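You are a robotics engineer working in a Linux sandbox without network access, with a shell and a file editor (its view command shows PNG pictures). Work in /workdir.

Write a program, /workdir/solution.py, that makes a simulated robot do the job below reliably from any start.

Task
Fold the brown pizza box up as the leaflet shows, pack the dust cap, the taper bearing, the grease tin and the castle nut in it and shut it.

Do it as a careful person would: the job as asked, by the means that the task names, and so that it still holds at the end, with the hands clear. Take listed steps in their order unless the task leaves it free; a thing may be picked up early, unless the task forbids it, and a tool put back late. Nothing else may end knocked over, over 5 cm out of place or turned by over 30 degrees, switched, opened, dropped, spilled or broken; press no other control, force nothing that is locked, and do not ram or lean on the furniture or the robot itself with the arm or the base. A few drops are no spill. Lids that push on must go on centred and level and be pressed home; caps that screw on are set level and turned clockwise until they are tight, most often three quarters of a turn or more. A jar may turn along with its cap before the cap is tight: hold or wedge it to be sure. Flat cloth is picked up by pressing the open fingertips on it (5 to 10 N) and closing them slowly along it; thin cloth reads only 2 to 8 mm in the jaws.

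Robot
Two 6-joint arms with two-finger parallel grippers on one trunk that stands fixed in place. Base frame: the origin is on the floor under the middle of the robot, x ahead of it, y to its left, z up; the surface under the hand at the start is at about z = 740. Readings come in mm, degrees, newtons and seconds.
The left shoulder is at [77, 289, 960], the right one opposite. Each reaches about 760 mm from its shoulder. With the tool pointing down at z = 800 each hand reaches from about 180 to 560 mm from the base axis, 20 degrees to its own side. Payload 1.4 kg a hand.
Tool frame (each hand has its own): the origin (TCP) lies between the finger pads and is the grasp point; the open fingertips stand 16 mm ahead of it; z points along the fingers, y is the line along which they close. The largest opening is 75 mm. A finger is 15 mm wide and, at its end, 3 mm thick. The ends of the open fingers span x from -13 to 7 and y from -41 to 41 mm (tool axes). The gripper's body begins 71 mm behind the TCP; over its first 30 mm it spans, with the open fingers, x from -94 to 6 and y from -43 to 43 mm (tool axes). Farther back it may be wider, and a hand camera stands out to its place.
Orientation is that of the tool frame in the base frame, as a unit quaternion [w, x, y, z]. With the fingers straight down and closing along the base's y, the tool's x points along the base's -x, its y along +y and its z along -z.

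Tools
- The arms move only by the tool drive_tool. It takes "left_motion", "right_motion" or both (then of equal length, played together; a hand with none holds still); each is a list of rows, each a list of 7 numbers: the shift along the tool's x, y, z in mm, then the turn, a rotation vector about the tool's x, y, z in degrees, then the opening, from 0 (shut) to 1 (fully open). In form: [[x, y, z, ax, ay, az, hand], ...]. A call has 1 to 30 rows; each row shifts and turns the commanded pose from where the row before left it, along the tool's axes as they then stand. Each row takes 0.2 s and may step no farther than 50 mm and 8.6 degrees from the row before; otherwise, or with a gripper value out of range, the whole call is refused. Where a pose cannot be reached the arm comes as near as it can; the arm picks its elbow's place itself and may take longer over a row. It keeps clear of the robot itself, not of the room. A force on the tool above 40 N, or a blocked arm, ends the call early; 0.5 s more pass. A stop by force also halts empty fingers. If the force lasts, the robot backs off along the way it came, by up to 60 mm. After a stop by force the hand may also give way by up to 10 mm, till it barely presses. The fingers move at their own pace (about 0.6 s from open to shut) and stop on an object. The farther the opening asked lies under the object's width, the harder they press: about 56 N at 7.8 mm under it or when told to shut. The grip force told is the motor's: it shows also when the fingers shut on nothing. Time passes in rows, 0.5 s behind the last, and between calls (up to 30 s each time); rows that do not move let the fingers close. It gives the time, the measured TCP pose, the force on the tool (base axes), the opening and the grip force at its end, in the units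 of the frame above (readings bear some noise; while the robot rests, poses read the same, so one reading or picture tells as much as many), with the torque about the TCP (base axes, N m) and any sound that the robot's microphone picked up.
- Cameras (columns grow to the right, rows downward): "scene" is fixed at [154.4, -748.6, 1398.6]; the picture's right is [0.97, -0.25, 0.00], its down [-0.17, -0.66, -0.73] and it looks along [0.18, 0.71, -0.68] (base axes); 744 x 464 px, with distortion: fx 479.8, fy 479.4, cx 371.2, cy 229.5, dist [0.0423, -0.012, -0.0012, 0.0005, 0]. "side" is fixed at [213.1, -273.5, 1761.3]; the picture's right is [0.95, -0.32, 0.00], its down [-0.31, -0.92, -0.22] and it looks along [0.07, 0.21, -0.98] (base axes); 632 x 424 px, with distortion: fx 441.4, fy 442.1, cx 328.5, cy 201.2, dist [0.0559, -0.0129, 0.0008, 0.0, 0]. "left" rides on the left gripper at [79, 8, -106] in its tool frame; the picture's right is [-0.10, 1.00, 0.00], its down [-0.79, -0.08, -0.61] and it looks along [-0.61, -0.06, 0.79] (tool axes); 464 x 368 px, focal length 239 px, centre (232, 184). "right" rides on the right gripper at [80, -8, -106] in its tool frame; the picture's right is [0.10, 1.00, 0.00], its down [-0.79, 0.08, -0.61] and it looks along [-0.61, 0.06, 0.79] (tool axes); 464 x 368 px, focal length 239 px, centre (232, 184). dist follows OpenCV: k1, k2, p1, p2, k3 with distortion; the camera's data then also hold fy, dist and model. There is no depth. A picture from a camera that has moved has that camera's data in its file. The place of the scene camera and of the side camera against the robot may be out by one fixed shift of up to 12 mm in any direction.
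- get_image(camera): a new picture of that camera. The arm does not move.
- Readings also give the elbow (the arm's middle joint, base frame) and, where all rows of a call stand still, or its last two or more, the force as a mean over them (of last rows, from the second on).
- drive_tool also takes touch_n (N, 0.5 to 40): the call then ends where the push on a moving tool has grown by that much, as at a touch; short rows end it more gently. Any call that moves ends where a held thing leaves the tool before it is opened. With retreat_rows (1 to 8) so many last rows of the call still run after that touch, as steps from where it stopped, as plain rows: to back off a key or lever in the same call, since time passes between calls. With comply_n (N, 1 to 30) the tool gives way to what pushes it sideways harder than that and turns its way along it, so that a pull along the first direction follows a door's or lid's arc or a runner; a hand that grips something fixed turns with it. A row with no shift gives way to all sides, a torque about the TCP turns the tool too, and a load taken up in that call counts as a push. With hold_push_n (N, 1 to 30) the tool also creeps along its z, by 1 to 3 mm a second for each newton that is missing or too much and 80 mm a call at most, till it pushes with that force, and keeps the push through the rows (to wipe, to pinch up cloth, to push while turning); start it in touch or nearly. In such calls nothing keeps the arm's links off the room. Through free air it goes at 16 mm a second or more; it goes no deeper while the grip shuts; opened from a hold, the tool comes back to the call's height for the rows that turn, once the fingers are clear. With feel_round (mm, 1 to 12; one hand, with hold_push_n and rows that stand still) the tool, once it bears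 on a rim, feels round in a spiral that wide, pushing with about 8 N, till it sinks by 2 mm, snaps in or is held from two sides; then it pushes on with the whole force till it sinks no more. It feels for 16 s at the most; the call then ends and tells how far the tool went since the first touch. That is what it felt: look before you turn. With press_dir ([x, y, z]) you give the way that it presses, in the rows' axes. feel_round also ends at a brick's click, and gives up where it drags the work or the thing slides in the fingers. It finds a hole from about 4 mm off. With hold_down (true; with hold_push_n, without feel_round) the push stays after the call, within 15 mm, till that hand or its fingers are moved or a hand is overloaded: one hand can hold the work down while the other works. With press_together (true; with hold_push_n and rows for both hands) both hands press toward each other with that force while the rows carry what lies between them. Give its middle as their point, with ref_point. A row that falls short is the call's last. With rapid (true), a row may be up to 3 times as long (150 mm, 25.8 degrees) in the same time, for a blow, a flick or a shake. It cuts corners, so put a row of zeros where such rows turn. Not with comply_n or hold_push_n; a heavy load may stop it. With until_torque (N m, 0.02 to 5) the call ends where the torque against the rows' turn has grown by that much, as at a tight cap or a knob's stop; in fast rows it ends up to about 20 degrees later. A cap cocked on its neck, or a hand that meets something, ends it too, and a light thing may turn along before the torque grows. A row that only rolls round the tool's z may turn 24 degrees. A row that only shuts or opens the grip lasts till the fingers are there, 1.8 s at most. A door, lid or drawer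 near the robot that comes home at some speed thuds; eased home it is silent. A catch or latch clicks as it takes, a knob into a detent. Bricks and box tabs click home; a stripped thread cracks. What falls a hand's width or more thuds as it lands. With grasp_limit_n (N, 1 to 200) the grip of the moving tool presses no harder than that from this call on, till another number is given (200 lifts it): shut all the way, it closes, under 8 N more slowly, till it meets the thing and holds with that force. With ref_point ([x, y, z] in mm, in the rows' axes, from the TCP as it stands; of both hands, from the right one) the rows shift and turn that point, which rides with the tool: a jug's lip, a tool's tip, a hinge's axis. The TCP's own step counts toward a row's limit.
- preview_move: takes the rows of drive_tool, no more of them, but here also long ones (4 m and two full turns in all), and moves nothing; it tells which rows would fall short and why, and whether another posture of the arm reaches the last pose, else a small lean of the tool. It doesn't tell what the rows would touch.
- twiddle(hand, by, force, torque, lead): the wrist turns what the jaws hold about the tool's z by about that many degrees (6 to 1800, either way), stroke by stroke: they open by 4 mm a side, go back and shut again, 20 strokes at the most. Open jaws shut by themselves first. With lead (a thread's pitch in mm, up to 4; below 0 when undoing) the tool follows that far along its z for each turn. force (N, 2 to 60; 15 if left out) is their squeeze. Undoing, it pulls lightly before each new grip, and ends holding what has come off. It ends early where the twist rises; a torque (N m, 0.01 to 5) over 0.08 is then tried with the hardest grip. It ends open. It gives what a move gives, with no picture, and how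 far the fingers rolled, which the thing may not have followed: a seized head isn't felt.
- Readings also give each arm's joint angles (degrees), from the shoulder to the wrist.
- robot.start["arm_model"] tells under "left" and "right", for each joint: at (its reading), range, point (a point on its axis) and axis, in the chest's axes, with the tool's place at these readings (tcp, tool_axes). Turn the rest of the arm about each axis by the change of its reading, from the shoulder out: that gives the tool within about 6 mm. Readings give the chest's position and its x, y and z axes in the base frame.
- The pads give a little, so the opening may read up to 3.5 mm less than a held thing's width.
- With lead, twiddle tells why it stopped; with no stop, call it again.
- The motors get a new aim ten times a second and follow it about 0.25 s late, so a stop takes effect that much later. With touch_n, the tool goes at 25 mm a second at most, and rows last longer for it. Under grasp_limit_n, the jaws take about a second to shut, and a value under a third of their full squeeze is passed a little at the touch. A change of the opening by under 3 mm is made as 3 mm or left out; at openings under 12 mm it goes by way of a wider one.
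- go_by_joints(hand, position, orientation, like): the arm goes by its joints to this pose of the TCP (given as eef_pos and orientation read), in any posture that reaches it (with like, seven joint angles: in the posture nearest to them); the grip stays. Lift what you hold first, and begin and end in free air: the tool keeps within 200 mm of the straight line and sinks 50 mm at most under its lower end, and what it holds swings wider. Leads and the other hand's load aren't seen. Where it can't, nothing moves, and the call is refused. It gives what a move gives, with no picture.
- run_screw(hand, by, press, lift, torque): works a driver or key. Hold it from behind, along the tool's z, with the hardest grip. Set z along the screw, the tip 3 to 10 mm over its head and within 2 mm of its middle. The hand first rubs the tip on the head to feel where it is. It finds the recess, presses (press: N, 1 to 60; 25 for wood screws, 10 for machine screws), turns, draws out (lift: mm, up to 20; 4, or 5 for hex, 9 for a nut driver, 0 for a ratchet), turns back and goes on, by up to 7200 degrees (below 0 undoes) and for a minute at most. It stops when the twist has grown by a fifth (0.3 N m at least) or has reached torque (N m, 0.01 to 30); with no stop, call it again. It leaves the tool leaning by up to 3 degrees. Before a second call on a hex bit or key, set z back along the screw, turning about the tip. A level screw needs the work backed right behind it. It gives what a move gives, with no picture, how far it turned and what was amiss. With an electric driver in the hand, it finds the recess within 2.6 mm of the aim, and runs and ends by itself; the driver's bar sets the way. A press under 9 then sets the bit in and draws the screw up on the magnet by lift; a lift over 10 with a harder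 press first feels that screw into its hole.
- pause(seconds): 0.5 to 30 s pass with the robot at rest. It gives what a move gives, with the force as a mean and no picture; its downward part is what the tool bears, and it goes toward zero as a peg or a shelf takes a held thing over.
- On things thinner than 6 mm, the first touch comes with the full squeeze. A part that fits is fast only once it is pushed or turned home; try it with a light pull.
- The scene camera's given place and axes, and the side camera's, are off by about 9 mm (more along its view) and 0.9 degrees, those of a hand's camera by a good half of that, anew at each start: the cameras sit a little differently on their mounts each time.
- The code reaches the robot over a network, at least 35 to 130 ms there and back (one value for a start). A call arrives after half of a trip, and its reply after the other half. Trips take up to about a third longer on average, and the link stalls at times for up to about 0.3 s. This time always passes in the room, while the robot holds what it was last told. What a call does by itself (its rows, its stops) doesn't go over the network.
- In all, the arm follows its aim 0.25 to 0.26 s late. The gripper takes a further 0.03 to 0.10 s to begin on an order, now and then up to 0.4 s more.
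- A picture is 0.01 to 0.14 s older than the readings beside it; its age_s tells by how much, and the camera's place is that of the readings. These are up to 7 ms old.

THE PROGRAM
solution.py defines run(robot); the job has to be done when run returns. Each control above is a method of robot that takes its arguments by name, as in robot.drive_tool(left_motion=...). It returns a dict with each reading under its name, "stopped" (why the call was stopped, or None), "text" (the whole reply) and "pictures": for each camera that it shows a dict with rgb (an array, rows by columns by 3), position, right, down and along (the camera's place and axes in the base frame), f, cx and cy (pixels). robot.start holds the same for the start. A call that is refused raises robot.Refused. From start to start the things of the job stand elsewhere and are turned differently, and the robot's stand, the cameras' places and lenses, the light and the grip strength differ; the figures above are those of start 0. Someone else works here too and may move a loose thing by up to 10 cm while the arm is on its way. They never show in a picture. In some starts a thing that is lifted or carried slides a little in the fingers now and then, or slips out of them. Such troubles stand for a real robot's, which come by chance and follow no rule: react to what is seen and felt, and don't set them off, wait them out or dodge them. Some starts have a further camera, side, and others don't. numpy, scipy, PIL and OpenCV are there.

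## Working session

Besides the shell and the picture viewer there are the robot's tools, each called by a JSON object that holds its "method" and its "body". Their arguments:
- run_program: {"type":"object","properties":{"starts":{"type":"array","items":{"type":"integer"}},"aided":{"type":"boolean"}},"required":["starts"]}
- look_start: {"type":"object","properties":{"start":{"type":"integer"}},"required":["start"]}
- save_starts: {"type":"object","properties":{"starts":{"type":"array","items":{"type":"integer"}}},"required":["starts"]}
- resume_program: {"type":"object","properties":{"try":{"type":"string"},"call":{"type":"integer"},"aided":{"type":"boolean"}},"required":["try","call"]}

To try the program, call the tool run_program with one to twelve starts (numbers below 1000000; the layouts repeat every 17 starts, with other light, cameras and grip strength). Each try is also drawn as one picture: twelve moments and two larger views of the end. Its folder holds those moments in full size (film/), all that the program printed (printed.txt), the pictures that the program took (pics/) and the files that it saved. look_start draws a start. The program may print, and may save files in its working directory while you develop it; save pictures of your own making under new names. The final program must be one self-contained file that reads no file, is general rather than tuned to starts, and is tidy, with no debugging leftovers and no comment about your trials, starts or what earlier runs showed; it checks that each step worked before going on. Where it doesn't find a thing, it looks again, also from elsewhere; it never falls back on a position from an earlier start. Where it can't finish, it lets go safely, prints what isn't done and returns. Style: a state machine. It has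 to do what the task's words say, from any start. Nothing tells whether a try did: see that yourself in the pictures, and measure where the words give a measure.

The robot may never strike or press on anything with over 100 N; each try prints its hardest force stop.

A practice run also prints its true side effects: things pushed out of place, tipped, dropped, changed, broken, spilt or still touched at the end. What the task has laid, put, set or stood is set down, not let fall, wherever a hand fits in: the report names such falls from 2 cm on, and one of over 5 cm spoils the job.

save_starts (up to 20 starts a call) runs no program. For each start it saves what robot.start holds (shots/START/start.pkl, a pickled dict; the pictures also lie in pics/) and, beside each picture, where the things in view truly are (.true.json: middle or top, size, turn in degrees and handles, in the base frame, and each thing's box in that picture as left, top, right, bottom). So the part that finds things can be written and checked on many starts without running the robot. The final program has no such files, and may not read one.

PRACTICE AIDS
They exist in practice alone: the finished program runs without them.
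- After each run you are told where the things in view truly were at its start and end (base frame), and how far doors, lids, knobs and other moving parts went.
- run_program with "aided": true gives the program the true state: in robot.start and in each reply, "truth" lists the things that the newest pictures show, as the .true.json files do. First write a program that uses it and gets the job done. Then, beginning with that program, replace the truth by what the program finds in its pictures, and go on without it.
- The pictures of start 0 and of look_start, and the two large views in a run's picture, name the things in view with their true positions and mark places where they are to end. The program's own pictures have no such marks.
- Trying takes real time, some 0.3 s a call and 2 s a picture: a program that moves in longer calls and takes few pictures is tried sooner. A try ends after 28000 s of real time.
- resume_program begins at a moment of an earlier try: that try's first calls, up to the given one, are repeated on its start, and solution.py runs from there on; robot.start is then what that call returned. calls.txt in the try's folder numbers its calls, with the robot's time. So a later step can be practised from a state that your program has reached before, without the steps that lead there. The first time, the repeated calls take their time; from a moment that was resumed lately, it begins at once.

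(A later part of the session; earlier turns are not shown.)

```bash
cd /workdir; sed -n 420,820p w/job.py
```

```text
        tip = hinge_of_lid(back) + (reach + 22) * slope(angle) - 22 * slope(face) - 4 * slope(face + 90)
        return Way(self.at(0, *tip + vec(clear, 0)), self.held((0.27, *-slope(rise)), NEARWARD), 0, pace=14)

    def lift_lid(self, back, lid, length, last):
        """From under its end carry the lid up, let it spring back, and push on close to its crease until the back
        wall stands and the lid is bent by last. Under load the fingers only ever slide outward: a push along the
        lid would fold the lid's crease instead of the back wall's."""
        rest, upright = max(56 - lid, 42), 90 - lid / 2
        ways = [self.lid_way(b, lid, length - np.interp(b, (back, upright), (24, 17))) for b in np.linspace(back, upright, 10)]
        ways += [self.lid_way(b, lid, length - 17, 10 * (b == rest)) for b in np.linspace(upright, rest, 5)[1:]]
        ways += [self.lid_way(rest, lid, 40, 10)]
        ways += [self.lid_way(b, lid, np.interp(b, (rest, 90), (40, 62)), rise=np.interp(b, (rest, 90), (30, 38)))
                 for b in np.linspace(rest, 90, 6)]
        ways += [self.lid_way(90, a, np.interp(a, (lid, 68), (62, 90)), rise=np.interp(a, (lid, 68), (38, 45))).but(pace=7)
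                 for a in np.linspace(lid, last, 6)[1:]]
        self.go(self.rear, *ways)

    def get_under_lid(self, length):
        """Bring the fingers under the lid's end; a lid that lies flat is lifted by tipping the held box meanwhile.
        Gives the angles of back wall and lid at which they then are."""
        back, lid = self.box.angles["back"] - 3, self.box.angles["lid"]
        flat = back + lid < 11 and self.front.holds
        if flat:
            back = 11 - lid
            self.slew(self.box, tilt=13)
        self.travel(self.rear, self.lid_way(back, lid, length - 24, 42), clear=WALL * sin(back) + length * sin(back + lid) + 70)
        self.go(self.rear, self.lid_way(back, lid, length - 24))
        if flat:
            self.slew(self.box)
        return back, lid

    def raise_lid(self, last):
        """With the box held. The lid's crease is bent too, so that the lid stays high enough for work on its wings."""
        back, lid = self.get_under_lid(212)
        rest = settled(last - 5)
        self.worked({"back": 39, "lid": rest, "flap": 0})
        self.lift_lid(back, lid, 212, last)
        self.dwell()
        self.trace(self.rear, "lid", 0)
        self.go(self.rear, *[self.lid_way(b, rest + a, 80) for b, a in ((90, 15), (78, 7), (62, 2), (46, 0))],
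                self.lid_way(42, rest, 110, 20), self.lid_way(42, rest, 200, 40))

    # ---- the parts
    def part_grip(self, place, heading, lean):
        """The fingertips on the floor about a part, leaning towards the camera's side, which lies at this heading."""
        side = vec(*slope(heading), 0)
        turn = axes(-UP - side * tan(lean), side)
        floor = CARD if (np.abs(self.box.local(place)[:2]) < 84).all() else 0.0
        return Way(place + UP * (floor + toe(turn)) - 6 * tan(lean) * side, turn, OPEN)

    def best_grip(self, name, place, arms, leans, opening=OPEN):
        """The arm, heading and lean that leave most room about a part at this place, and how much that is."""
        obstacles = self.obstacles(but=name)
        cloud = obstacles.data[obstacles.data[:, 2] > TABLE + 8]
        obstacles, choices = cKDTree(cloud), []
        for arm in arms:
            to_shoulder = np.degrees(np.arctan2(*(arm.points[0] - place)[1::-1]))
            for lean in leans:
                for turned in range(-105, 106, 15) if lean == 0 else (-30, -15, 0, 15, 30):
                    way = self.part_grip(place, to_shoulder + turned, lean).but(grip=opening)
                    ways = [way, way.but(UP * 30), way.but(UP * 70)]
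                    room = min(arm.leeway(ways), self.gap(arm, ways, obstacles) + 4, 14)
                    choices.append((room - abs(lean) / 8 - abs(turned) / 60, room, arm, to_shoulder + turned, lean))
        return max(choices, key=lambda choice: choice[0])[1:]

    def locate(self, name):
        """Look at a part from close by; if it is not there, all over the table."""
        for views in (SURVEY, SECOND_SURVEY, SURVEY, ()):
            place = self.parts[name]
            arm = self.body.arms[bool(place[1] < 0)]
            sides = [rotation(UP * turned) @ unit((arm.points[0] - place) * LEVEL) for turned in (0, 45, -45, 85, -85)]
            self.park(self.body.other(arm))
            picture = self.view(arm, place, *[(place + far * side + UP * high, side)
                                              for far, high in ((70, 270), (130, 270), (200, 290), (270, 310)) for side in sides], aside=16)
            if self.sight_part(name, [picture], 170):
                if norm(self.parts[name] - place) < 30:
                    return
            else:
                self.sight_part(name, self.survey(views), 1400)
        raise Trouble(f"the {name} is not to be seen")

    def land(self, arm, way, heights):
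        """Go down through these heights over a waypoint until the fingers bear; gives the height just before that."""
        for height in heights:
            self.go(arm, way.but(UP * height), mm=4)
            if arm.load[2] > self.BEARING:
                return height + 1.5
        return height

    def pick(self, name, arms, leans, deeper):
        """Take a part and lift it a little. Gives the arm and its lean."""
        room, arm, heading, lean = self.best_grip(name, self.parts[name], arms, leans)
        self.expect(room > 0, f"there is no room to take the {name}")
        way = self.part_grip(self.parts[name], heading, lean)
        self.park(self.body.other(arm))
        self.travel(arm, way.but(UP * 22))
        self.spare_height = self.land(arm, way, (14, 6, 3, *np.arange(1, -deeper - 1.5, -2)))
        self.expect(self.spare_height < 8, f"a finger has come down on the {name}")
        way = way.but(UP * self.spare_height)
        self.go(arm, *[way.but(grip=0)] * 4, grasp_limit_n=35)
        self.trace(arm, f"pick{lean}", arm.now.tip[2] - TABLE)
        self.expect(20 < arm.width < 62, f"the {name} is not in the jaws")
        arm.holds, self.source = name, way.but(-UP * self.spare_height)
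        self.go(arm, way.but(UP * 14, grip=0), mm=4)
        self.expect(20 < arm.width < 62, f"the {name} has slipped out")
        return arm, lean

    def put(self, arm, way, clear):
        """Set the held part down."""
        name = arm.holds
        self.travel(arm, way.but(UP * 12, grip=0), clear)
        way = way.but(UP * self.land(arm, way.but(grip=0), self.spare_height + vec(5, 1.5)))
        self.trace(arm, "put", arm.now.tip[2] - TABLE)
        self.expect(20 < arm.width < 62, f"the {name} has slipped out")
        free, arm.holds = way.but(grip=min(OPEN, arm.width + 10)), None
        self.go(arm, free, free, free, free.but(UP * 70))

    def carry(self, name, places, leans, clear, deeper):
        """Bring a part to the first of these places at which there is room for the hand."""
        self.locate(name)
        arms = sorted(self.body.arms, key=lambda arm: norm(arm.points[0] - self.parts[name]))[:1]
        arm, lean = self.pick(name, arms, leans, deeper)
        for place in places:
            room, _, heading, _ = self.best_grip(name, place, [arm], [lean])
            if room > 2:
                self.trace(arm, f"to{self.box.local(place)[:2].round()}h{heading:.0f}", room)
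                self.put(arm, self.part_grip(place, heading, lean), clear)
                self.parts[name] = place
                return
        raise Trouble(f"there is no room to set the {name} down")

    # ---- shutting
    def close_lid(self):
        """One hand brings the lid over; the other tucks the flap in while the first backs the box."""
        front, rear = self.front, self.rear
        flap = self.box.angles["flap"]

        def tuck(gape, bent, push=0.0, slack=0.0, down=0.0):
            """One fingertip on the lid, which gapes by this angle, and one on the flap."""
            along, drop = slope(180 - gape), slope(180 + bent - gape)
            crease = hinge_of_lid(90) + 168 * along
            upper = crease - 20 * along + 1.5 * slope(90 - gape)
            lower = crease + 23 * drop + 1.5 * slope(90 + bent - gape)
            across, grip = unit(upper - lower), norm(upper - lower) + slack
            return Way(self.at(-8, *(upper - across * grip / 2)), self.held((0, across[1], -across[0]), NEARWARD), grip,
                       self.box.direction((0, push, -down)), 5)

        def press(gape, lean, down):
            upper = vec(89, 54) + 148 * slope(180 - gape)
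            return Way(self.at(-8, *(upper - slope(lean) * 15)), self.held((0, *slope(lean - 90)), NEARWARD), 30, -down * UP, 5)

        def stop(end, gap, push=0.0):
            return Way(self.at(-8 * (end < 0), end * (92.5 + gap), 28), self.held((0, -end, -1), NEARWARD), 0,
                       self.box.direction((0, -end * push, 0)))

        self.travel(front, stop(-1, 12))
        self.go(front, stop(-1, 0), mm=5)
        back, lid = self.get_under_lid(168)
        self.worked({"back": 90, "lid": 90, "flap": 90})
        self.lift_lid(back, lid, 168, 70)
        self.trace(rear, f"lid{(rear.now.tip - rear.aim.tip).round()}", 0)
        self.go(front, stop(-1, 30), stop(-1, 35).but(UP * 95), tuck(22, flap, slack=8).but(UP * 14), tuck(22, flap))
        self.go(rear, rear.aim.but(self.box.direction((0, 20, 20))), stop(1, 22).but(UP * 60), stop(1, 22), stop(1, 0).but(pace=5))
        self.trace(front, "backed", 0)
        bents = np.linspace(flap, 110, 7)[1:]
        pushes = np.interp(bents, (flap, 110), (1, 7))
        self.body.move({front: [tuck(22, b, p) for b, p in zip(bents, pushes)], rear: [stop(1, 0, p) for p in pushes]})
        self.trace(front, "tuck", 0)
        self.go(front, *[tuck(g, 108, 7, down=d) for g, d in ((18, 0), (15, 1), (12, 2), (9, 3), (7, 3))])
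        self.trace(front, "in", 0)
        self.body.move({front: [press(7, lean, 3) for lean in (40, 30, 20, 12)], rear: [stop(1, 0, 2)]})
        self.go(front, *[press(g, 12, d) for g, d in ((4, 4), (2, 6), (0, 8), (0, 12), (0, 12))])
        self.dwell()
        self.trace(front, "down", 0)
        self.go(front, press(0, 12, 0), press(0, 12, 0).but(UP * 60))
        self.go(rear, stop(1, 25), stop(1, 25).but(UP * 70))

    def press_lid(self):
        way = Way(self.at(0, -58, 52.5), self.held(-UP, FRONTWARD), 50)
        self.travel(self.front, way.but(UP * 22), clear=90)
        self.worked({"back": 90, "lid": 90})
        self.go(self.front, *[way.but(force=-push * UP) for push in (1, 1)], mm=4)
        self.dwell()
        self.trace(self.front, "pressed", self.front.now.tip[2] - TABLE)
        self.go(self.front, way.but(UP * 10), way.but(UP * 50, pace=20), mm=4)

    def let_go(self):
        """Set down what is held, open the jaws and draw both hands back and up."""
        for arm in self.body.arms:
            if arm.holds in PARTS and arm.width > 20:
                self.put(arm, self.source, 40)
        paths = {}
        for arm in self.body.arms:
            arm.holds, free = None, arm.now.but(grip=min(OPEN, arm.width + 18))
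            arm.settle(free.grip)
            away = [free.but(UP * up - back * free.turn[:, 2]) for back, up in ((0, 0), (0, 2), (25, 6), (40, 25), (45, 55))]
            paths[arm] = [free] + [way for way in away if free.tip[2] < TABLE + 200 and arm.reaches(way)]
        self.body.move(paths, mm=12)
        if self.box:
            self.worked()


# ------------------------------------------------------------ state machine

EARS = {-1: ("far front ear", "near front ear"), 1: ("far back ear", "near back ear")}
SLOTS = [(33, -31), (-33, -31), (33, 35), (-33, 35)]


class Job(Hands):
    """Each state looks, and either does one piece of work and stays, or finds its part done and names the next."""

    PATIENCE = 8
    STATES = {"finding": "find the things", "clearing": "clear a place for folding", "placing": "bring the blank within reach",
              "sides": "fold the sides up", "ears": "fold the ears in", "front_wall": "roll the front wall over",
              "back_wall": "fold the back wall up", "wings": "fold the wings in", "flap": "fold the flap in",
              "packing": "pack the parts", "shutting": "shut the lid"}

    def __init__(self, robot):
        super().__init__(robot)
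        self.tries, self.packed = Counter(), set()

    def run(self, state="finding"):
        while state != "done":
            try:
                state = getattr(self, state)()
            except (Trouble, self.robot.Refused) as trouble:
                print(f"{state}: {trouble}")
                self.tries["trouble", state] += 1
                self.recover()
                if self.tries["trouble", state] > self.PATIENCE or isinstance(trouble, Hopeless):
                    todo = list(self.STATES.values())[list(self.STATES).index(state):]
                    print("Not done: " + ", ".join(todo) + ".")
                    break
        self.recover(self.park)

    def recover(self, how=None):
        for _ in range(3):
            try:
                return (how or self.let_go)()
            except (Trouble, self.robot.Refused) as trouble:
                print(f"drawing back: {trouble}")
                how = self.let_go

    def attempt(self, what, most):
        """Counts a try at something, and gives the number of earlier ones."""
        self.tries[what] += 1
        if self.tries[what] > most:
            raise Hopeless(f"{most} tries at the {what} have failed")
        return self.tries[what] - 1

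    def home(self, least_x=376.0, yaw=0.0):
        """The pose in which the box is worked on."""
        flip = self.box.flip
        return Box(np.clip(self.edge + 75, least_x, 410), -59 * flip, yaw * flip, flip)

    def astray(self, goal, mm=14, degrees=5):
        return norm(self.box.centre - goal.centre) > mm or abs(self.box.yaw - goal.yaw) > degrees

    def square_up(self):
        """Look, and bring the box back to its working pose if it has strayed."""
        self.look()
        while self.astray(self.home()):
            self.attempt("box's place", 12)
            self.drag(self.home())
            self.look()

    def finding(self):
        self.attempt("search", 4)
        self.box, self.parts = self.find_blank(), {}
        self.calibrate(10, 35)
        self.find_parts()
        self.worked()
        return "clearing"

    def clearing(self):
        home = self.home()
        moves = dict(zip(("x", "y"), home.centre - self.box.centre), yaw=home.yaw - self.box.yaw)
        swept = [self.box.changed({name: share * move for name, move in moves.items()}).cloud() for share in np.linspace(0, 1, 9)]
        needed = cKDTree(np.vstack([*swept, [home.point(p) for p in grid((-150, -290), (151, 401), 15, 0).reshape(-1, 3)]]))
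        for name, place in self.parts.items():
            arm = self.body.arms[bool(place[1] < 0)]
            if needed.query(place)[0] < 45 or norm((place - arm.points[0])[:2]) > 470:
                others = cKDTree([other for other in self.parts.values() if other is not place])
                spots = grid((260, 300), (500, 600), 15, TABLE).reshape(-1, 3) * vec(1, arm.side, 1)
                spots = spots[(needed.query(spots)[0] > 60) & (others.query(spots)[0] > 95) & (self.not_table.query(spots)[0] > 60)]
                spots = sorted(spots, key=lambda spot: norm(spot[:2] - (360, 390 * arm.side)))
                self.carry(name, spots[:12], (0, 15, -15, 28, -25, 40), 35, 1.5 * min(3, self.attempt(name, 6)))
                return "clearing"
        return "placing"

    def placing(self):
        self.square_up()
        self.calibrate(10, 15)
        return "sides"

    def sides(self):
        self.square_up()
        for name in SIDES:
            angle = self.box.angles[name]
            if angle > 90.5 - 1.5 * self.tries[f"{name} side"]:
                continue
            if angle > 4:
                self.bend(name, 160 + 3 * min(2, self.attempt(f"{name} side", 6)))
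            else:
                self.attempt(f"{name} crease", 6)
                self.prise() if name == "near" else self.start_far_side()
            return "sides"
        return "ears"

    def ears(self):
        self.square_up()
        for end, names in EARS.items():
            names = [name for name in names if self.box.angles[name] < 72]
            if names:
                self.attempt("ears", 8)
                self.turn_ears(end, names, 153)
                return "ears"
        return "front_wall"

    def front_wall(self):
        if self.body.clicks >= 2:
            self.locked = ("near", "far", "near front ear", "far front ear", "front", "top", "inner")
            self.box.angles.update(dict.fromkeys(self.locked, 90.0))
            self.doubts = {}
            return "back_wall"
        self.square_up()
        self.attempt("front wall", 6)
        if self.box.angles["front"] < 8:
            self.start_front()
        else:
            self.roll_over()
            self.seat()
        return "front_wall"

    def back_wall(self):
        self.look()
        if self.box.angles["back"] + self.box.angles["lid"] > 50:
            return "wings"
        self.take_box()
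        self.slew(self.home())
        self.raise_lid(48 + 6 * self.attempt("back wall", 4))
        self.slew(self.home(397, 28))
        return "back_wall"

    def hold_at(self, goal):
        """Look at the box, held in this pose."""
        if not self.front.holds or self.astray(goal):
            if not self.front.holds:
                self.look()
            self.take_box()
            self.slew(goal)
        self.look()

    def wings(self):
        self.hold_at(self.home(397, 28))
        for side in ("far", "near"):
            name = f"{side} wing"
            if self.box.angles[name] < 88 - 2 * self.tries[name]:
                self.turn_wing(side, 161 + 3 * min(2, self.attempt(name, 5)))
                return "wings"
        return "flap"

    def flap(self):
        self.hold_at(self.home(390, -3))
        if self.box.angles["flap"] < 45:
            self.attempt("flap", 4)
            self.turn_flap(112)
            return "flap"
        self.release_box()
        return "packing"

    def packing(self):
        self.look()
        for name in PARTS:
            if name not in self.packed:
                end = np.sign(self.box.local(self.parts[name])[1])
                slots = [self.at(*slot) for slot in sorted(SLOTS, key=lambda slot: -slot[1] * end)]
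                slots = [slot for slot in slots if all(norm(slot - self.parts[other]) > 52 for other in self.packed)]
                self.carry(name, slots, (0,), 70, 1.5 * min(3, self.attempt(f"packing of the {name}", 6)))
                self.packed.add(name)
                return "packing"
        self.worked()
        return "shutting"

    def shutting(self):
        self.look()
        shut = self.box.angles["back"] + self.box.angles["lid"]
        if shut > 173 and self.tries["last press"]:
            return "done"
        if shut > 168:
            self.attempt("last press", 3)
            self.press_lid()
        else:
            self.attempt("lid", 5)
            self.close_lid()
        return "shutting"


def run(robot):
    Job(robot).run()
```

```bash
cd /workdir; cat w/room.py; cat w/dev.py; cat w/dry.py; cat w/build.py
```

```text
from sight import *

# ------------------------------------------------------- moving and looking

PARTS = {"dust cap": "steel", "taper bearing": "steel", "grease tin": "red", "castle nut": "brass"}

# Views of the table for the left hand: the camera's x and y, those of the place it faces, and the hand's heading.
SURVEY = ((190, 200, 290, 200, -0.7), (360, 200, 580, 200, -0.7), (360, 320, 690, 220, -0.7), (360, 320, 690, 420, -0.7),
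          (190, 320, 410, 320, 0))
SECOND_SURVEY = ((190, 80, 290, 80, -0.7), (360, 200, 690, 100, -0.7), (360, 320, 690, 320, 0), (190, 440, 290, 440, 0.7),
                 (190, 200, 410, 300, -0.7))


def wall_points(ys, feet, lean, top):
    return np.array([(foot + lean * height, y, TABLE + height) for y, foot in zip(ys, feet) for height in range(0, top, 12)])


def first_best(choices, merit, enough):
    """The first choice whose merit is enough, or else the best."""
    best = None
    for choice in choices:
        value = merit(choice)
        if value >= enough:
            return choice
        best = (value, choice) if best is None or value > best[0] else best
    return best[1]


class Worker:
    """Knows what is in the room, gets the hands about in it, and looks at it."""

    def __init__(self, robot):
        self.robot, self.body = robot, Body(robot)
        self.calibration = Calibration(self.body.arms)
        self.box, self.doubts, self.locked, self.measured = None, {}, (), False
        self.parts = {}
        self.edge = self.table = self.not_table = None
        self.wall = wall_points(np.arange(-700, 700, 12), np.full(120, 530), 0.33, 270)

    @staticmethod
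    def expect(holds, otherwise):
        if not holds:
            raise Trouble(otherwise)

    # ---- the box's frame
    @property
    def front(self):
        """The arm on the side of the front wall."""
        return self.body.arms[self.box.flip > 0]

    @property
    def rear(self):
        return self.body.other(self.front)

    def at(self, u, v, w=0.0):
        return self.box.point(vec(u, v, w))

    def held(self, z, x):
        return axes(self.box.direction(z), self.box.direction(x))

    def leaning(self, side, lean, outward=(0, 0, 0), tilt=0.0):
        """Tool axes for a hand that leans to its camera's side, and tilts outward."""
        return self.held(-UP - vec(*side) * tan(lean) - vec(*outward) * tan(tilt) / cos(lean), side)

    # ---- moving
    def go(self, arm, *ways, **options):
        self.body.move({arm: list(ways)}, **options)

    def obstacles(self, box=True, but=None):
        """Points on the things that a hand must keep clear of."""
        held = [arm.holds for arm in self.body.arms]
        parts = [place + vec(24 * cos(a), 24 * sin(a), 18) for name, place in self.parts.items()
                 if name != but and name not in held for a in range(0, 360, 30)]
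        return cKDTree(np.vstack([self.wall, *parts, *([self.box.cloud()] if self.box and box else [])]))

    def gap(self, arm, ways, obstacles):
        """How near the hand comes, along waypoints, to the obstacles or the other hand."""
        other = self.body.other(arm)
        theirs, joints, least = other.balls(other.aim, other.aim_joints)[0], arm.aim_joints * vec(1, 1, 1, 1, 1, 0), 99.0
        for way in ways:
            balls, joints = arm.balls(way, joints)
            apart = np.linalg.norm(balls[:, None, :3] - theirs[:, :3], axis=2) - theirs[:, 3]
            least = min(least, (np.minimum(obstacles.query(balls[:, :3])[0], apart.min(1)) - balls[:, 3]).min())
        return least

    def route(self, arm, way, clear):
        """Up, across and down to a waypoint, as low as is safe, if need be by way of the hand's resting place."""
        start, obstacles, best = arm.aim.but(force=NO_FORCE), self.obstacles(), (-np.inf, [])
        for stops in ([], [self.rest(arm)]):
            for more_up, more_down in ((0, 0), (30, 30), (90, 0), (0, 90), (70, 70), (120, 120), (170, 170)):
                lifted = start.but(UP * max(0.0, TABLE + clear + more_up - start.tip[2]))
                above = way.but(UP * max(0.0, TABLE + clear + more_down - way.tip[2]))
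                legs = [lifted, *stops, above]
                path = [lifted, *[step.but(grip=way.grip) for a, b in zip(legs, legs[1:]) for step in arm.swing(a, b)]]
                safety = min(3 * arm.leeway(path[1:]), self.gap(arm, path[1:-1], obstacles), 12.0)
                if safety > best[0] + 0.5:
                    best = safety, path
                if safety == 12.0:
                    break
            if best[0] > 6:
                break
        self.expect(best[0] > 0, f"the {arm.name} hand finds no free way to {way.tip.round()}")
        above = best[1][-1].tip[2] - way.tip[2]
        return best[1] + [way.but(UP * min(above, 12.0)), way.but(pace=4)] * bool(above > 0)

    def travel(self, arm, way, clear=70.0):
        self.go(arm, *self.route(arm, way, clear))

    def rest(self, arm):
        return Way(vec(290, arm.side * 340, TABLE + 200), axes(-UP, vec(-1, 0.5 * arm.side, 0)), arm.aim.grip)

    def park(self, *arms):
        """Bring the given hands, or all empty ones, to their resting places."""
        for arm in arms or [arm for arm in self.body.arms if not arm.holds]:
            if norm(arm.aim.tip - self.rest(arm).tip) > 5:
                self.travel(arm, self.rest(arm).but(grip=0))

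    # ---- looking
    def picture(self, camera):
        """A new picture from a hand's camera, or from a fixed one given by its name."""
        arm = None if isinstance(camera, str) else camera
        name = arm.name if arm else camera
        picture = Picture(self.robot.get_image(camera=name)["pictures"][name], arm)
        if arm:
            other = self.body.other(arm)
            picture.hide(other.balls(other.now, other.joints)[0])
        return picture

    def view(self, arm, target, *choices, aside=26):
        """A picture of target, which lies aside degrees off the fingers' direction. Each choice is a place for the
        camera and the side of the hand that it is on; the first is taken for which there is room, or one near it."""
        ways, obstacles = [], self.obstacles()
        for nearer, inward in ((0, 0), (20, 0), (-25, 0), (0, 40), (45, 0), (0, 80), (45, 80), (0, 140), (45, 140), (45, 200)):
            for eye, side in choices:
                eye = eye + inward * unit((arm.points[0] - eye) * LEVEL)
                sight = unit(target - eye)
                outward = unit(side - sight * (side @ sight))
                turn = axes(sight * cos(aside) + outward * sin(aside), outward)
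                ways.append(Way(eye + nearer * sight - turn @ arm.mount[0], turn, 0))
        return self.picture_from(arm, first_best(ways, lambda way: min(3 * arm.leeway([way]), self.gap(arm, [way], obstacles)), 20))

    def picture_from(self, arm, way):
        self.go(arm, *self.route(arm, way, 70.0), way, way)
        return self.picture(arm)

    def find_blank(self):
        """Search all pictures for the flat blank, whichever way its lid points."""
        self.park()
        cameras = [name for name in ("scene", "side") if name in self.robot.start["pictures"]]
        pictures = [self.picture(camera) for camera in cameras]
        for views in (SURVEY[:1], SECOND_SURVEY[:2]):
            pictures += self.survey(views)
            box, score, _ = max((spot_blank(pictures, flip) for flip in (1, -1)), key=lambda found: found[2])
            if score > 0.4:
                return box
        raise Trouble("the blank is not to be seen")

    def varied_views(self, arm, count, margin):
        """Poses as varied as those of the work, from which the hand's camera sees much of the blank."""
        chance, obstacles, ways = np.random.default_rng(int(self.body.reply["time"])), self.obstacles(), []
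        lens = Picture(self.robot.start["pictures"][arm.name], arm)
        for _ in range(4000):
            tip = vec(chance.uniform(260, 460), arm.side * chance.uniform(-90, 300), TABLE + chance.uniform(50 + margin, 200))
            heading = arm.side * chance.uniform(-45, 110)
            way = Way(tip, axes(vec(*chance.uniform(-0.7, 0.7, 2), -1), vec(-cos(heading), sin(heading), 0)), 0)
            if 3 * arm.leeway([way]) < margin or self.gap(arm, [way], obstacles) < margin:
                continue
            lens.eye, lens.turn = way.tip + way.turn @ arm.mount[0], way.turn @ arm.mount[1]
            if np.isfinite(lens.sample(lens.tone, lens.project(self.box.outline(lens.eye)[2])[None])).sum() > 130:
                ways.append(way)
            if len(ways) == count:
                break
        return sorted(ways, key=lambda way: way.turn[1, 0] * arm.side)

    def calibrate(self, count, margin):
        """Show each camera the flat blank from several poses; the first arm looks again last, in case the blank was
        moved meanwhile."""
        first, second = self.body.arms
        self.park()
        self.calibration.begin(self.box)
        added = []
        for arm, views in ((first, count - 2), (second, count), (first, 2)):
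            for way in self.varied_views(arm, views, margin):
                added.append(self.calibration.add(arm, self.picture_from(arm, way)))
                self.box = self.calibration.places[-1].changed({})
                for each in self.body.arms:
                    each.aim = Way(*each.true_pose(each.aim_joints), each.aim.grip)
            self.park(arm)
        good = self.calibration.solve()[len(self.calibration.views) - sum(added):] < 3
        agreed = good.sum() >= max(1.4 * count, 0.85 * len(good)) and any(added[-2:]) and good[-1]
        if not agreed:
            self.calibration.forget()
        self.expect(agreed, "the views of the blank do not agree")
        self.measured = True

    def survey(self, views):
        """Pictures of the table from both hands."""
        pictures = []
        for arm in self.body.arms:
            pictures += [self.view(arm, vec(to_x, arm.side * to_y, TABLE),
                                   (vec(x, arm.side * y, TABLE + 370), vec(-1, arm.side * heading, 0)))
                         for x, y, to_x, to_y, heading in views]
            self.park(arm)
        return pictures

    def things(self, pictures, low=(130, -640), high=(780, 640)):
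        return gather([spot for picture in pictures for spot in spot_parts(picture, self.box, low, high)])

    def find_parts(self):
        """Find the four parts, the table's near edge, and what stands at its back."""
        pictures = []
        for views in (SURVEY, SECOND_SURVEY):
            pictures += self.survey(views)
            things, parts = self.things(pictures), {}
            for colour in set(PARTS.values()):
                names = [name for name in PARTS if PARTS[name] == colour]
                alike = sorted([thing for thing in things if thing[0] == colour][:len(names)], key=lambda thing: thing[2])
                parts.update({name: thing[1] for name, thing in zip(names, alike)})
            if len(parts) == len(PARTS):
                self.parts = parts
                return self.map_table(pictures)
        raise Trouble("not all four parts are to be seen")

    def map_table(self, pictures):
        points = grid((90, -720), (900, 720), 6, TABLE)
        bare = np.any([np.abs(picture.sample(picture.tone, picture.plan_view(points, 2))) < TABLE_TONE
                       for picture in pictures], 0)
        first = (bare.mean(1) > 0.3).argmax()
        bare |= cKDTree(self.box.cloud()).query(points)[0] < 16
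        bare |= cKDTree(list(self.parts.values())).query(points)[0] < 54
        bare = ndimage.binary_closing(bare, iterations=2)
        bare[:first] = False
        feet = points[first + 40 + bare[first + 40:].argmin(0), 0, 0]
        inside, broad = np.abs(points[0, :, 1]) < 600, ndimage.grey_closing(feet, 45)
        narrow = inside & (feet < broad - 20)
        self.edge, self.not_table = points[first, 0, 0] + 8, cKDTree(points[~bare])
        self.wall = np.vstack([wall_points(points[0, inside, 1], broad[inside], 0.33, 270),
                               *wall_points(points[0, narrow, 1], feet[narrow], 0, 150)])
        rim = np.c_[np.minimum(feet[inside] - 15, 700), points[0, inside, 1:]]
        self.table = np.vstack([rim, rim[::-1] * vec(0, 1, 1) + vec(self.edge + 10, 0, 0)])

    def sight_part(self, name, pictures, reach):
        """Tells whether the pictures show the part within reach of where it was, and notes its place."""
        was, others = self.parts[name], [place for other, place in self.parts.items() if other != name]
        low, high = np.maximum(was[:2] - reach, (self.edge - 60, -700)), np.minimum(was[:2] + reach, (800, 700))
        for colour, place, _ in self.things(pictures, low, high):
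            if norm(place - was) < 25 or (colour == PARTS[name] and all(norm(place - other) > 35 for other in others)):
                self.parts[name] = place
                return True
        return False

    def worked(self, angles=()):
        """Note the angles at which creases should be left; they and the box's place are to be measured again."""
        self.doubts = {**{name: self.box.angles[name] for name in angles}, **self.doubts}
        self.box.angles.update(angles)
        self.measured = False

    def box_views(self):
        """For each view: the arm, the camera's place, and the place it faces."""
        if 3 < self.box.angles["back"] + self.box.angles["lid"] < 160:
            return [(self.rear, (-190, 200, 320), (0, 200, 80)), (self.rear, (-130, 410, 320), (0, 190, 80)),
                    (self.rear, (30, 420, 310), (0, 200, 90)), (self.front, (-80, -220, 300), (0, 40, 30))]
        return [(self.front, (40, -240, 280), (0, -50, 20)), (self.front, (-130, -200, 290), (0, -50, 20)),
                (self.rear, (-110, 220, 290), (0, 20, 20)), (self.rear, (40, 240, 270), (0, 0, 20))]

    def look(self):
        """Measure where the box lies and how far its creases are bent."""
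        for _ in range(3):
            if self.measured:
                return
            pictures = [self.picture(arm) for arm in self.body.arms if arm.holds]
            for arm in self.body.arms:
                if not arm.holds:
                    pictures += [self.view(arm, self.at(*target), (self.at(*eye), self.at(*eye[:2]) - self.at(*target[:2])))
                                 for hand, eye, target in self.box_views() if hand is arm]
                    self.park(arm)
            self.measure(pictures)
        self.expect(self.measured, "the box is not as expected")

    def measure(self, pictures):
        sighting = Sighting(pictures, self.table)
        box = sighting.measure(self.box, self.doubts, self.locked)
        if sighting.share(box) < 0.85:
            found = max((search(self.box, picture, 130, 40, 10) for picture in pictures), key=lambda found: found[1])[0]
            box = max(box, sighting.measure(found, self.doubts, self.locked), key=sighting.share)
        self.measured = sighting.share(box) > 0.8 and norm(box.centre - self.box.centre) < 45
        self.box = box
        if self.measured:
            self.doubts = {}
        else:
            self.worked({name: angle for name, angle in box.angles.items() if name not in self.locked})
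"""development harness: records pictures with truth, prints states"""
import pickle, os, traceback, time
from job import *
np.set_printoptions(precision=1,suppress=True,linewidth=200)
TRUTH={'near':'left side','far':'right side','near wing':'left lid wing','far wing':'right lid wing','flap':'lid flap','near front ear':'left front ear','far front ear':'right front ear','near back ear':'left back ear','far back ear':'right back ear','front':'front wall','top':'wall top','inner':'inner wall','back':'back wall','lid':'lid'}
SHORT={'near':'N','far':'F','near wing':'nw','far wing':'fw','flap':'fl','near front ear':'nf','far front ear':'ff','near back ear':'nb','far back ear':'fb','front':'W','top':'T','inner':'I','back':'B','lid':'L'}
def true_box(K,wall):
    b=K['']; flip=-1 if abs(b['yaw'])>90 else 1; A={}
    for n,t in TRUTH.items():
        if flip<0: t=t.replace('left','X').replace('right','left').replace('X','right')
        A[n]=K.get(t,{}).get('now',0)
    A['back']=wall
    return Box(*b['centre'][:2],wrap(b['yaw']+90*(1-flip)),flip,A)
class Spy:
    def __init__(s,r): s.r=r; s.start=r.start; s.K={}; s.n=0; s.wall=0; s.upd(r.start); s.Refused=r.Refused; s.shots=[]; s.looks=[]; s.points={}; s.tag=''; s.job=None
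    def upd(s,r):
        new={t['name'].replace('brown pizza box','').strip():t for t in r.get('truth',[])}; s.K.update(new); s.fresh=set(new)
        if '' in new:
            b=new['']; loc=lambda p:rotation(-UP*b['yaw'])@(np.array(p)-b['centre'])
            lid=s.K.get('lid',{}).get('now',0); x=vec(51+168*cos(lid),168*sin(lid))
            if 'back wall' in new: s.wall=new['back wall']['now']
            elif 'pivot' in new.get('lid',{}): p=loc(new['lid']['pivot']); s.wall=float(np.degrees(np.arctan2(p[2],p[1]-89)))
            elif 'pivot' in new.get('lid flap',{}): p=loc(new['lid flap']['pivot']); s.wall=float(np.degrees(np.arctan2(p[2],p[1]-89)-np.arctan2(x[1],x[0])))
    def truth(s): return true_box(s.K,s.wall) if '' in s.K else None
    def __getattr__(s,k):
        def f(**kw):
            r=getattr(s.r,k)(**kw); s.n+=1; s.upd(r)
            if k=='get_image' and 'pictures' in r:
                c=kw['camera']; s.shots.append(dict(n=s.n,tag=s.tag,cam=c,shot=r['pictures'][c],reply={a:b for a,b in s.job.body.reply.items() if a not in('pictures','text','truth')},K=dict(s.K),wall=s.wall,errors={a.name:a.errors for a in s.job.body.arms},box=s.job.box and (*s.job.box.centre[:2],s.job.box.yaw,s.job.box.flip,dict(s.job.box.angles))))
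            for l in r['text'].split('\n'):
                if any(w in l for w in('sound','click','heard','leant','thud')): print('>'+l[:60],end=' ')
            return r
        return f
import builtins,job as _job
_job.print=lambda x: builtins.print('\n!'+re.sub(r' \(the readings.*|; the commanded.*|the force on the tool passed its limit','',x)[:170],end=' ')
class Dev(Job):
    """true angles if s.cheat; checkpoints at each state"""
    cheat=True; until=None; verbose=(); PATIENCE=4
    def trace(s,arm,tag='',x=0):
        if s.state in s.verbose or 'all' in s.verbose or any(tag.startswith(v) for v in s.verbose): print(f'{tag}({x:.0f} w{arm.width:.0f} F{arm.load[2]:.0f})',end=' ')
    def measure(s,pictures):
        T=s.robot.truth(); doubts=dict(s.doubts); e=dict(n=s.robot.n,count=len(pictures),prior=(*s.box.centre[:2],s.box.yaw,s.box.flip,dict(s.box.angles)),doubts=doubts,locked=s.locked,table=s.table,state=s.state,K=dict(s.robot.K),wall=s.robot.wall); s.robot.looks.append(e)
        Job.measure(s,pictures); box=s.box; e['result']=(*box.centre[:2],box.yaw,box.flip,dict(box.angles)); out=[f'[{s.robot.n}'+'?'*(not s.measured)]
        if not doubts or 'pose' in s.verbose: out+=[*box.centre[:2].round().astype(int),round(box.yaw)]
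        if T:
            g=s.gauge(box,T); names=[n for n in T.angles if (n in doubts and (abs(T.angles[n])>3 or abs(box.angles[n])>3)) or abs(T.angles[n]-box.angles[n])>4]
            if max(abs(g[0]),abs(g[1]),2*abs(g[2]))>2.9: out.append('e%.0f,%.0f,%.1f'%g)
            out+=[f'{SHORT[n]}{T.angles[n]:.0f}'+(f'{box.angles[n]-T.angles[n]:+.0f}' if abs(box.angles[n]-T.angles[n])>1.9 else '') for n in names]
        else: out+=[f'{SHORT[n]}{box.angles[n]:.0f}' for n in doubts]
        print(*out,end='] '); s.checkpoint()
    def gauge(s,box,T):
        if s.ref is None: return 0,0,0
        B,R=s.ref; return (*(B.local(box.centre)-R.local(T.centre))[:2],box.yaw-B.yaw-T.yaw+R.yaw)
    def calibrate(s,*a):
        s.robot.tag='cal'; Job.calibrate(s,*a); s.robot.tag=''; T=s.robot.truth(); print(f'cal{len(s.calibration.views)}',end=' ')
        if T: s.ref=s.box.changed({}),T
    def find_parts(s):
        s.robot.tag='survey'; Job.find_parts(s); s.robot.tag=''; print('edge',round(s.edge),'foot',round(s.wall[:,0].min()),*[s.perr(n) for n in PARTS],end=' ')
    def perr(s,n):
        if s.ref is None or n not in s.robot.K: return ''
        B,R=s.ref; return n.split()[1][:3]+'%.0f,%.0f'%tuple((B.local(s.parts[n])-R.local(np.array(s.robot.K[n]['centre'])))[:2])
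    def locate(s,n):
        s.robot.tag='part'; Job.locate(s,n); s.robot.tag=''; print(s.perr(n),end=' ')
    def checkpoint(s):
        r=s.robot; s.robot=s.body.robot=None; keep={k:v for k,v in s.__dict__.items() if k not in s.STATES}
        r.points[r.n]=pickle.dumps((keep,s.state,r.K,r.wall)); s.robot=s.body.robot=r
    def wrapped(s,name):
        def f():
            if name!=s.state: print(f'\n#{s.robot.n} {name} t{s.body.reply["time"]:.0f}',end=' ',flush=True)
            s.state=name
            if name==s.until: return 'done'
            s.checkpoint()
            return getattr(type(s),name)(s)
        return f
def play(robot,resume=None,cls=None,state=None,**opts):
    """resume=(run,call)"""
    spy=Spy(robot); cls=cls or Dev; first='finding'
    if resume:
        D=load(resume[0]); j=cls.__new__(cls); keep,first,spy.K,spy.wall=pickle.loads(D['points'][resume[1]]); j.__dict__.update(keep); spy.n=resume[1]; spy.start=D['start']; j.robot=j.body.robot=spy
        for k in('cheat','until','verbose'): j.__dict__.pop(k,None)
    else: j=cls(spy); j.ref=None; j.last={}
    for a in j.body.arms: a.__dict__.setdefault('berth',8.0)
    j.__dict__.update(opts); j.state=None; spy.job=j; t=time.process_time()
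    for name in j.STATES: setattr(j,name,j.wrapped(name))
    try: j.run(state or first)
    except Exception as e: print('\nERR',repr(e)[:300],[(f.name,f.lineno) for f in traceback.extract_tb(e.__traceback__)][1:])
    print(f'\nend #{spy.n} t{j.body.reply["time"]:.0f} cpu{time.process_time()-t:.0f}')
    for e in spy.shots: e['shot']=dict(e['shot'])
    pickle.dump(dict(start=spy.start,shots=spy.shots,looks=spy.looks,points=spy.points),open('shots.pkl','wb'))
def load(run):
    import glob
    return pickle.load(open(glob.glob(f'/workdir/runs/{run:03d}_*/shots.pkl' if isinstance(run,int) else f'/workdir/runs/{run}/shots.pkl')[0],'rb'))
def picture(D,e,errors=None):
    if e['cam'] in('scene','side'): return Picture(e['shot'])
    a=Arm(D['start'],e['cam']); a.errors=(errors or e['errors'])[e['cam']]; a.read(e['reply']); P=Picture(e['shot'],a)
    b=Arm(D['start'],'left' if e['cam']=='right' else 'right'); b.errors=(errors or e['errors'])[b.name]; b.read(e['reply']); P.hide(b.balls(b.now,b.joints)[0]); return P
"""kinematic dry run of the job: python3 w/dry.py START [START...]"""
import sys,pickle,os,inspect; sys.path.insert(0,'/workdir/w')
from dev import *
from ortho import truth
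EDGE={3:325,1:285,11:270,12:265,13:255,14:250,4:245,2:150,8:150,9:150,10:150,16:160}
class Fake:
    Refused=RuntimeError
    def __init__(s,S):
        s.start=pickle.load(open(f'/workdir/shots/{S}/start.pkl','rb')); s.K={t['name'].replace('brown pizza box','').strip():t for t in truth(S).values()}; s.arms={h:Arm(s.start,h) for h in('left','right')}; s.t=0; s.n=0; s.pics=0
    def reply(s):
        r=dict(text='',stopped=None,truth=[],time=s.t)
        for h,a in s.arms.items():
            x,y,z,w=Rotation.from_matrix(a.command[1]).as_quat(); q=np.zeros(7); q[JOINTS]=a.aim_joints
            r.update({h+'_eef_pos':a.command[0],h+'_orientation':[w,x,y,z],h+'_joint angles':q,h+'_width':a.width,h+'_finger_force':0,h+'_contact_force':[0,0,0]})
        return r
    def drive_tool(s,**k):
        for h,a in s.arms.items():
            for r in k.get(h+'_motion',[]):
                p,T=a.command; a.command=p+T@r[:3],T@rotation(r[3:6]); a.width=75*r[6]; a.aim_joints=a.inverse(*a.command,a.aim_joints)[0]
        s.t+=.6+.2*max(len(k.get(h+'_motion',[])) for h in s.arms); s.n+=1
        return s.reply()
    def pause(s,**k): s.t+=4; return s.reply()
class Dry(Job):
    def trace(s,*a): pass
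    def expect(s,ok,why):
        if not any(w in why for w in('jaws','slipped','landed')): Job.expect(ok,why)
    def land(s,a,w,h): Job.land(s,a,w,h); return 0
    def picture(s,c): s.robot.pics+=1; return Picture(s.robot.start['pictures']['left'])
    def measure(s,p): s.measured=True; s.doubts={}
    def find_blank(s): s.park(); return true_box(s.robot.K,0)
    def calibrate(s,c,m):
        for a in s.body.arms:
            V=s.varied_views(a,c,m); len(V)<c and print('views',len(V)); [s.travel(a,w) for w in V]; s.park(a)
    def find_parts(s):
        s.survey(SURVEY); s.parts={n:vec(*s.robot.K[n]['centre'][:2],TABLE) for n in PARTS}; s.edge=EDGE.get(S,200); ys=np.arange(-220,220,12)
        s.wall=wall_points(ys,ys*0+s.edge+400,.33,270); g=grid((90,-720),(900,720),12,TABLE); s.not_table=cKDTree(g[(g[...,0]<s.edge)|(np.abs(g[...,1])>650)])
    def sight_part(s,*a): return True
    def seat(s): Job.seat(s); s.body.clicks=2
    def let_go(s): raise SystemExit
    def put(s,a,w,c): a.width=50; Job.put(s,a,w,c)
def one():
    f=Fake(S); j=Dry(f); plan=j.body.plan; low={}
    def checked(paths,*a):
        who=[x.function for x in inspect.stack(0) if x.function not in('checked','move','go','travel','braced','ease_back','follow','twist')][0]
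        ob=j.obstacles(box=False,but=None)
        for arm,p in paths.items():
            g=j.gap(arm,p,cKDTree(j.wall)) if len(paths)==1 else 99; l=arm.leeway(p)
            if (g<-5 or l<-3) and os.environ.get('V'): print(who,[x.function for x in inspect.stack(0)][3:8],g,l,arm.name,arm.aim.tip,p[-1].tip,arm.aim_joints,[round(j.gap(arm,[w],cKDTree(j.wall))) for w in p])
            if g<2: low[who+' gap']=min(low.get(who+' gap',99),round(g))
            if l<1.5: low[who+' lee']=min(low.get(who+' lee',99),round(l))
        return plan(paths,*a)
    j.body.plan=checked; take=j.body.take
    def exact(r):
        take(r)
        return r
    mv=j.body.move
    def move(paths,*a,**k):
        mv(paths,*a,**k)
        for arm in paths: arm.joints=arm.aim_joints
    j.body.move=move; j.body.take=lambda r:j.body.__setattr__('reply',r) or [setattr(a,'width',50 if a.holds in PARTS else r[a.name+'_width']) for a in j.body.arms] and r
    t=time.time()
    try: j.run()
    except SystemExit: print([f.name for f in traceback.extract_tb(sys.exc_info()[1].__context__.__traceback__)][1:-1])
    print(S,'t',round(f.t),'calls',f.n,'pics',f.pics,'cpu',round(time.time()-t),low,[k for k in j.tries if k in PARTS],flush=True)
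for S in map(int,sys.argv[1:]): one()
"""python3 w/build.py [out] : joins the modules into one file"""
import re,sys
HEAD='''"""Folds the pizza box as its leaflet shows, packs the four parts in it and shuts it.

The program is a state machine (class Job, at the end). Each state looks at the box, does one piece of work, and
looks again; it names the next state only when the pictures show its own part done. Lengths are in mm, angles in
degrees and forces in N.
"""
'''
out=HEAD
for m in ('core','shape','sight','room','job'):
    t=open(f'/workdir/w/{m}.py').read()
    t=re.sub(r'^from (core|shape|sight|room) import \*\n+','\n',t)
    t=re.sub(r'^ *self\.trace\(.*\n','',t,flags=re.M)
    out+=t.rstrip('\n')+'\n\n'
out=out.rstrip('\n')+'\n'
assert 'trace(' not in out.replace('np.trace(','')
compile(out,'solution.py','exec')
open(sys.argv[1] if len(sys.argv)>1 else '/workdir/solution.py','w').write(out)
print(len(out.split('\n')),'lines')
```

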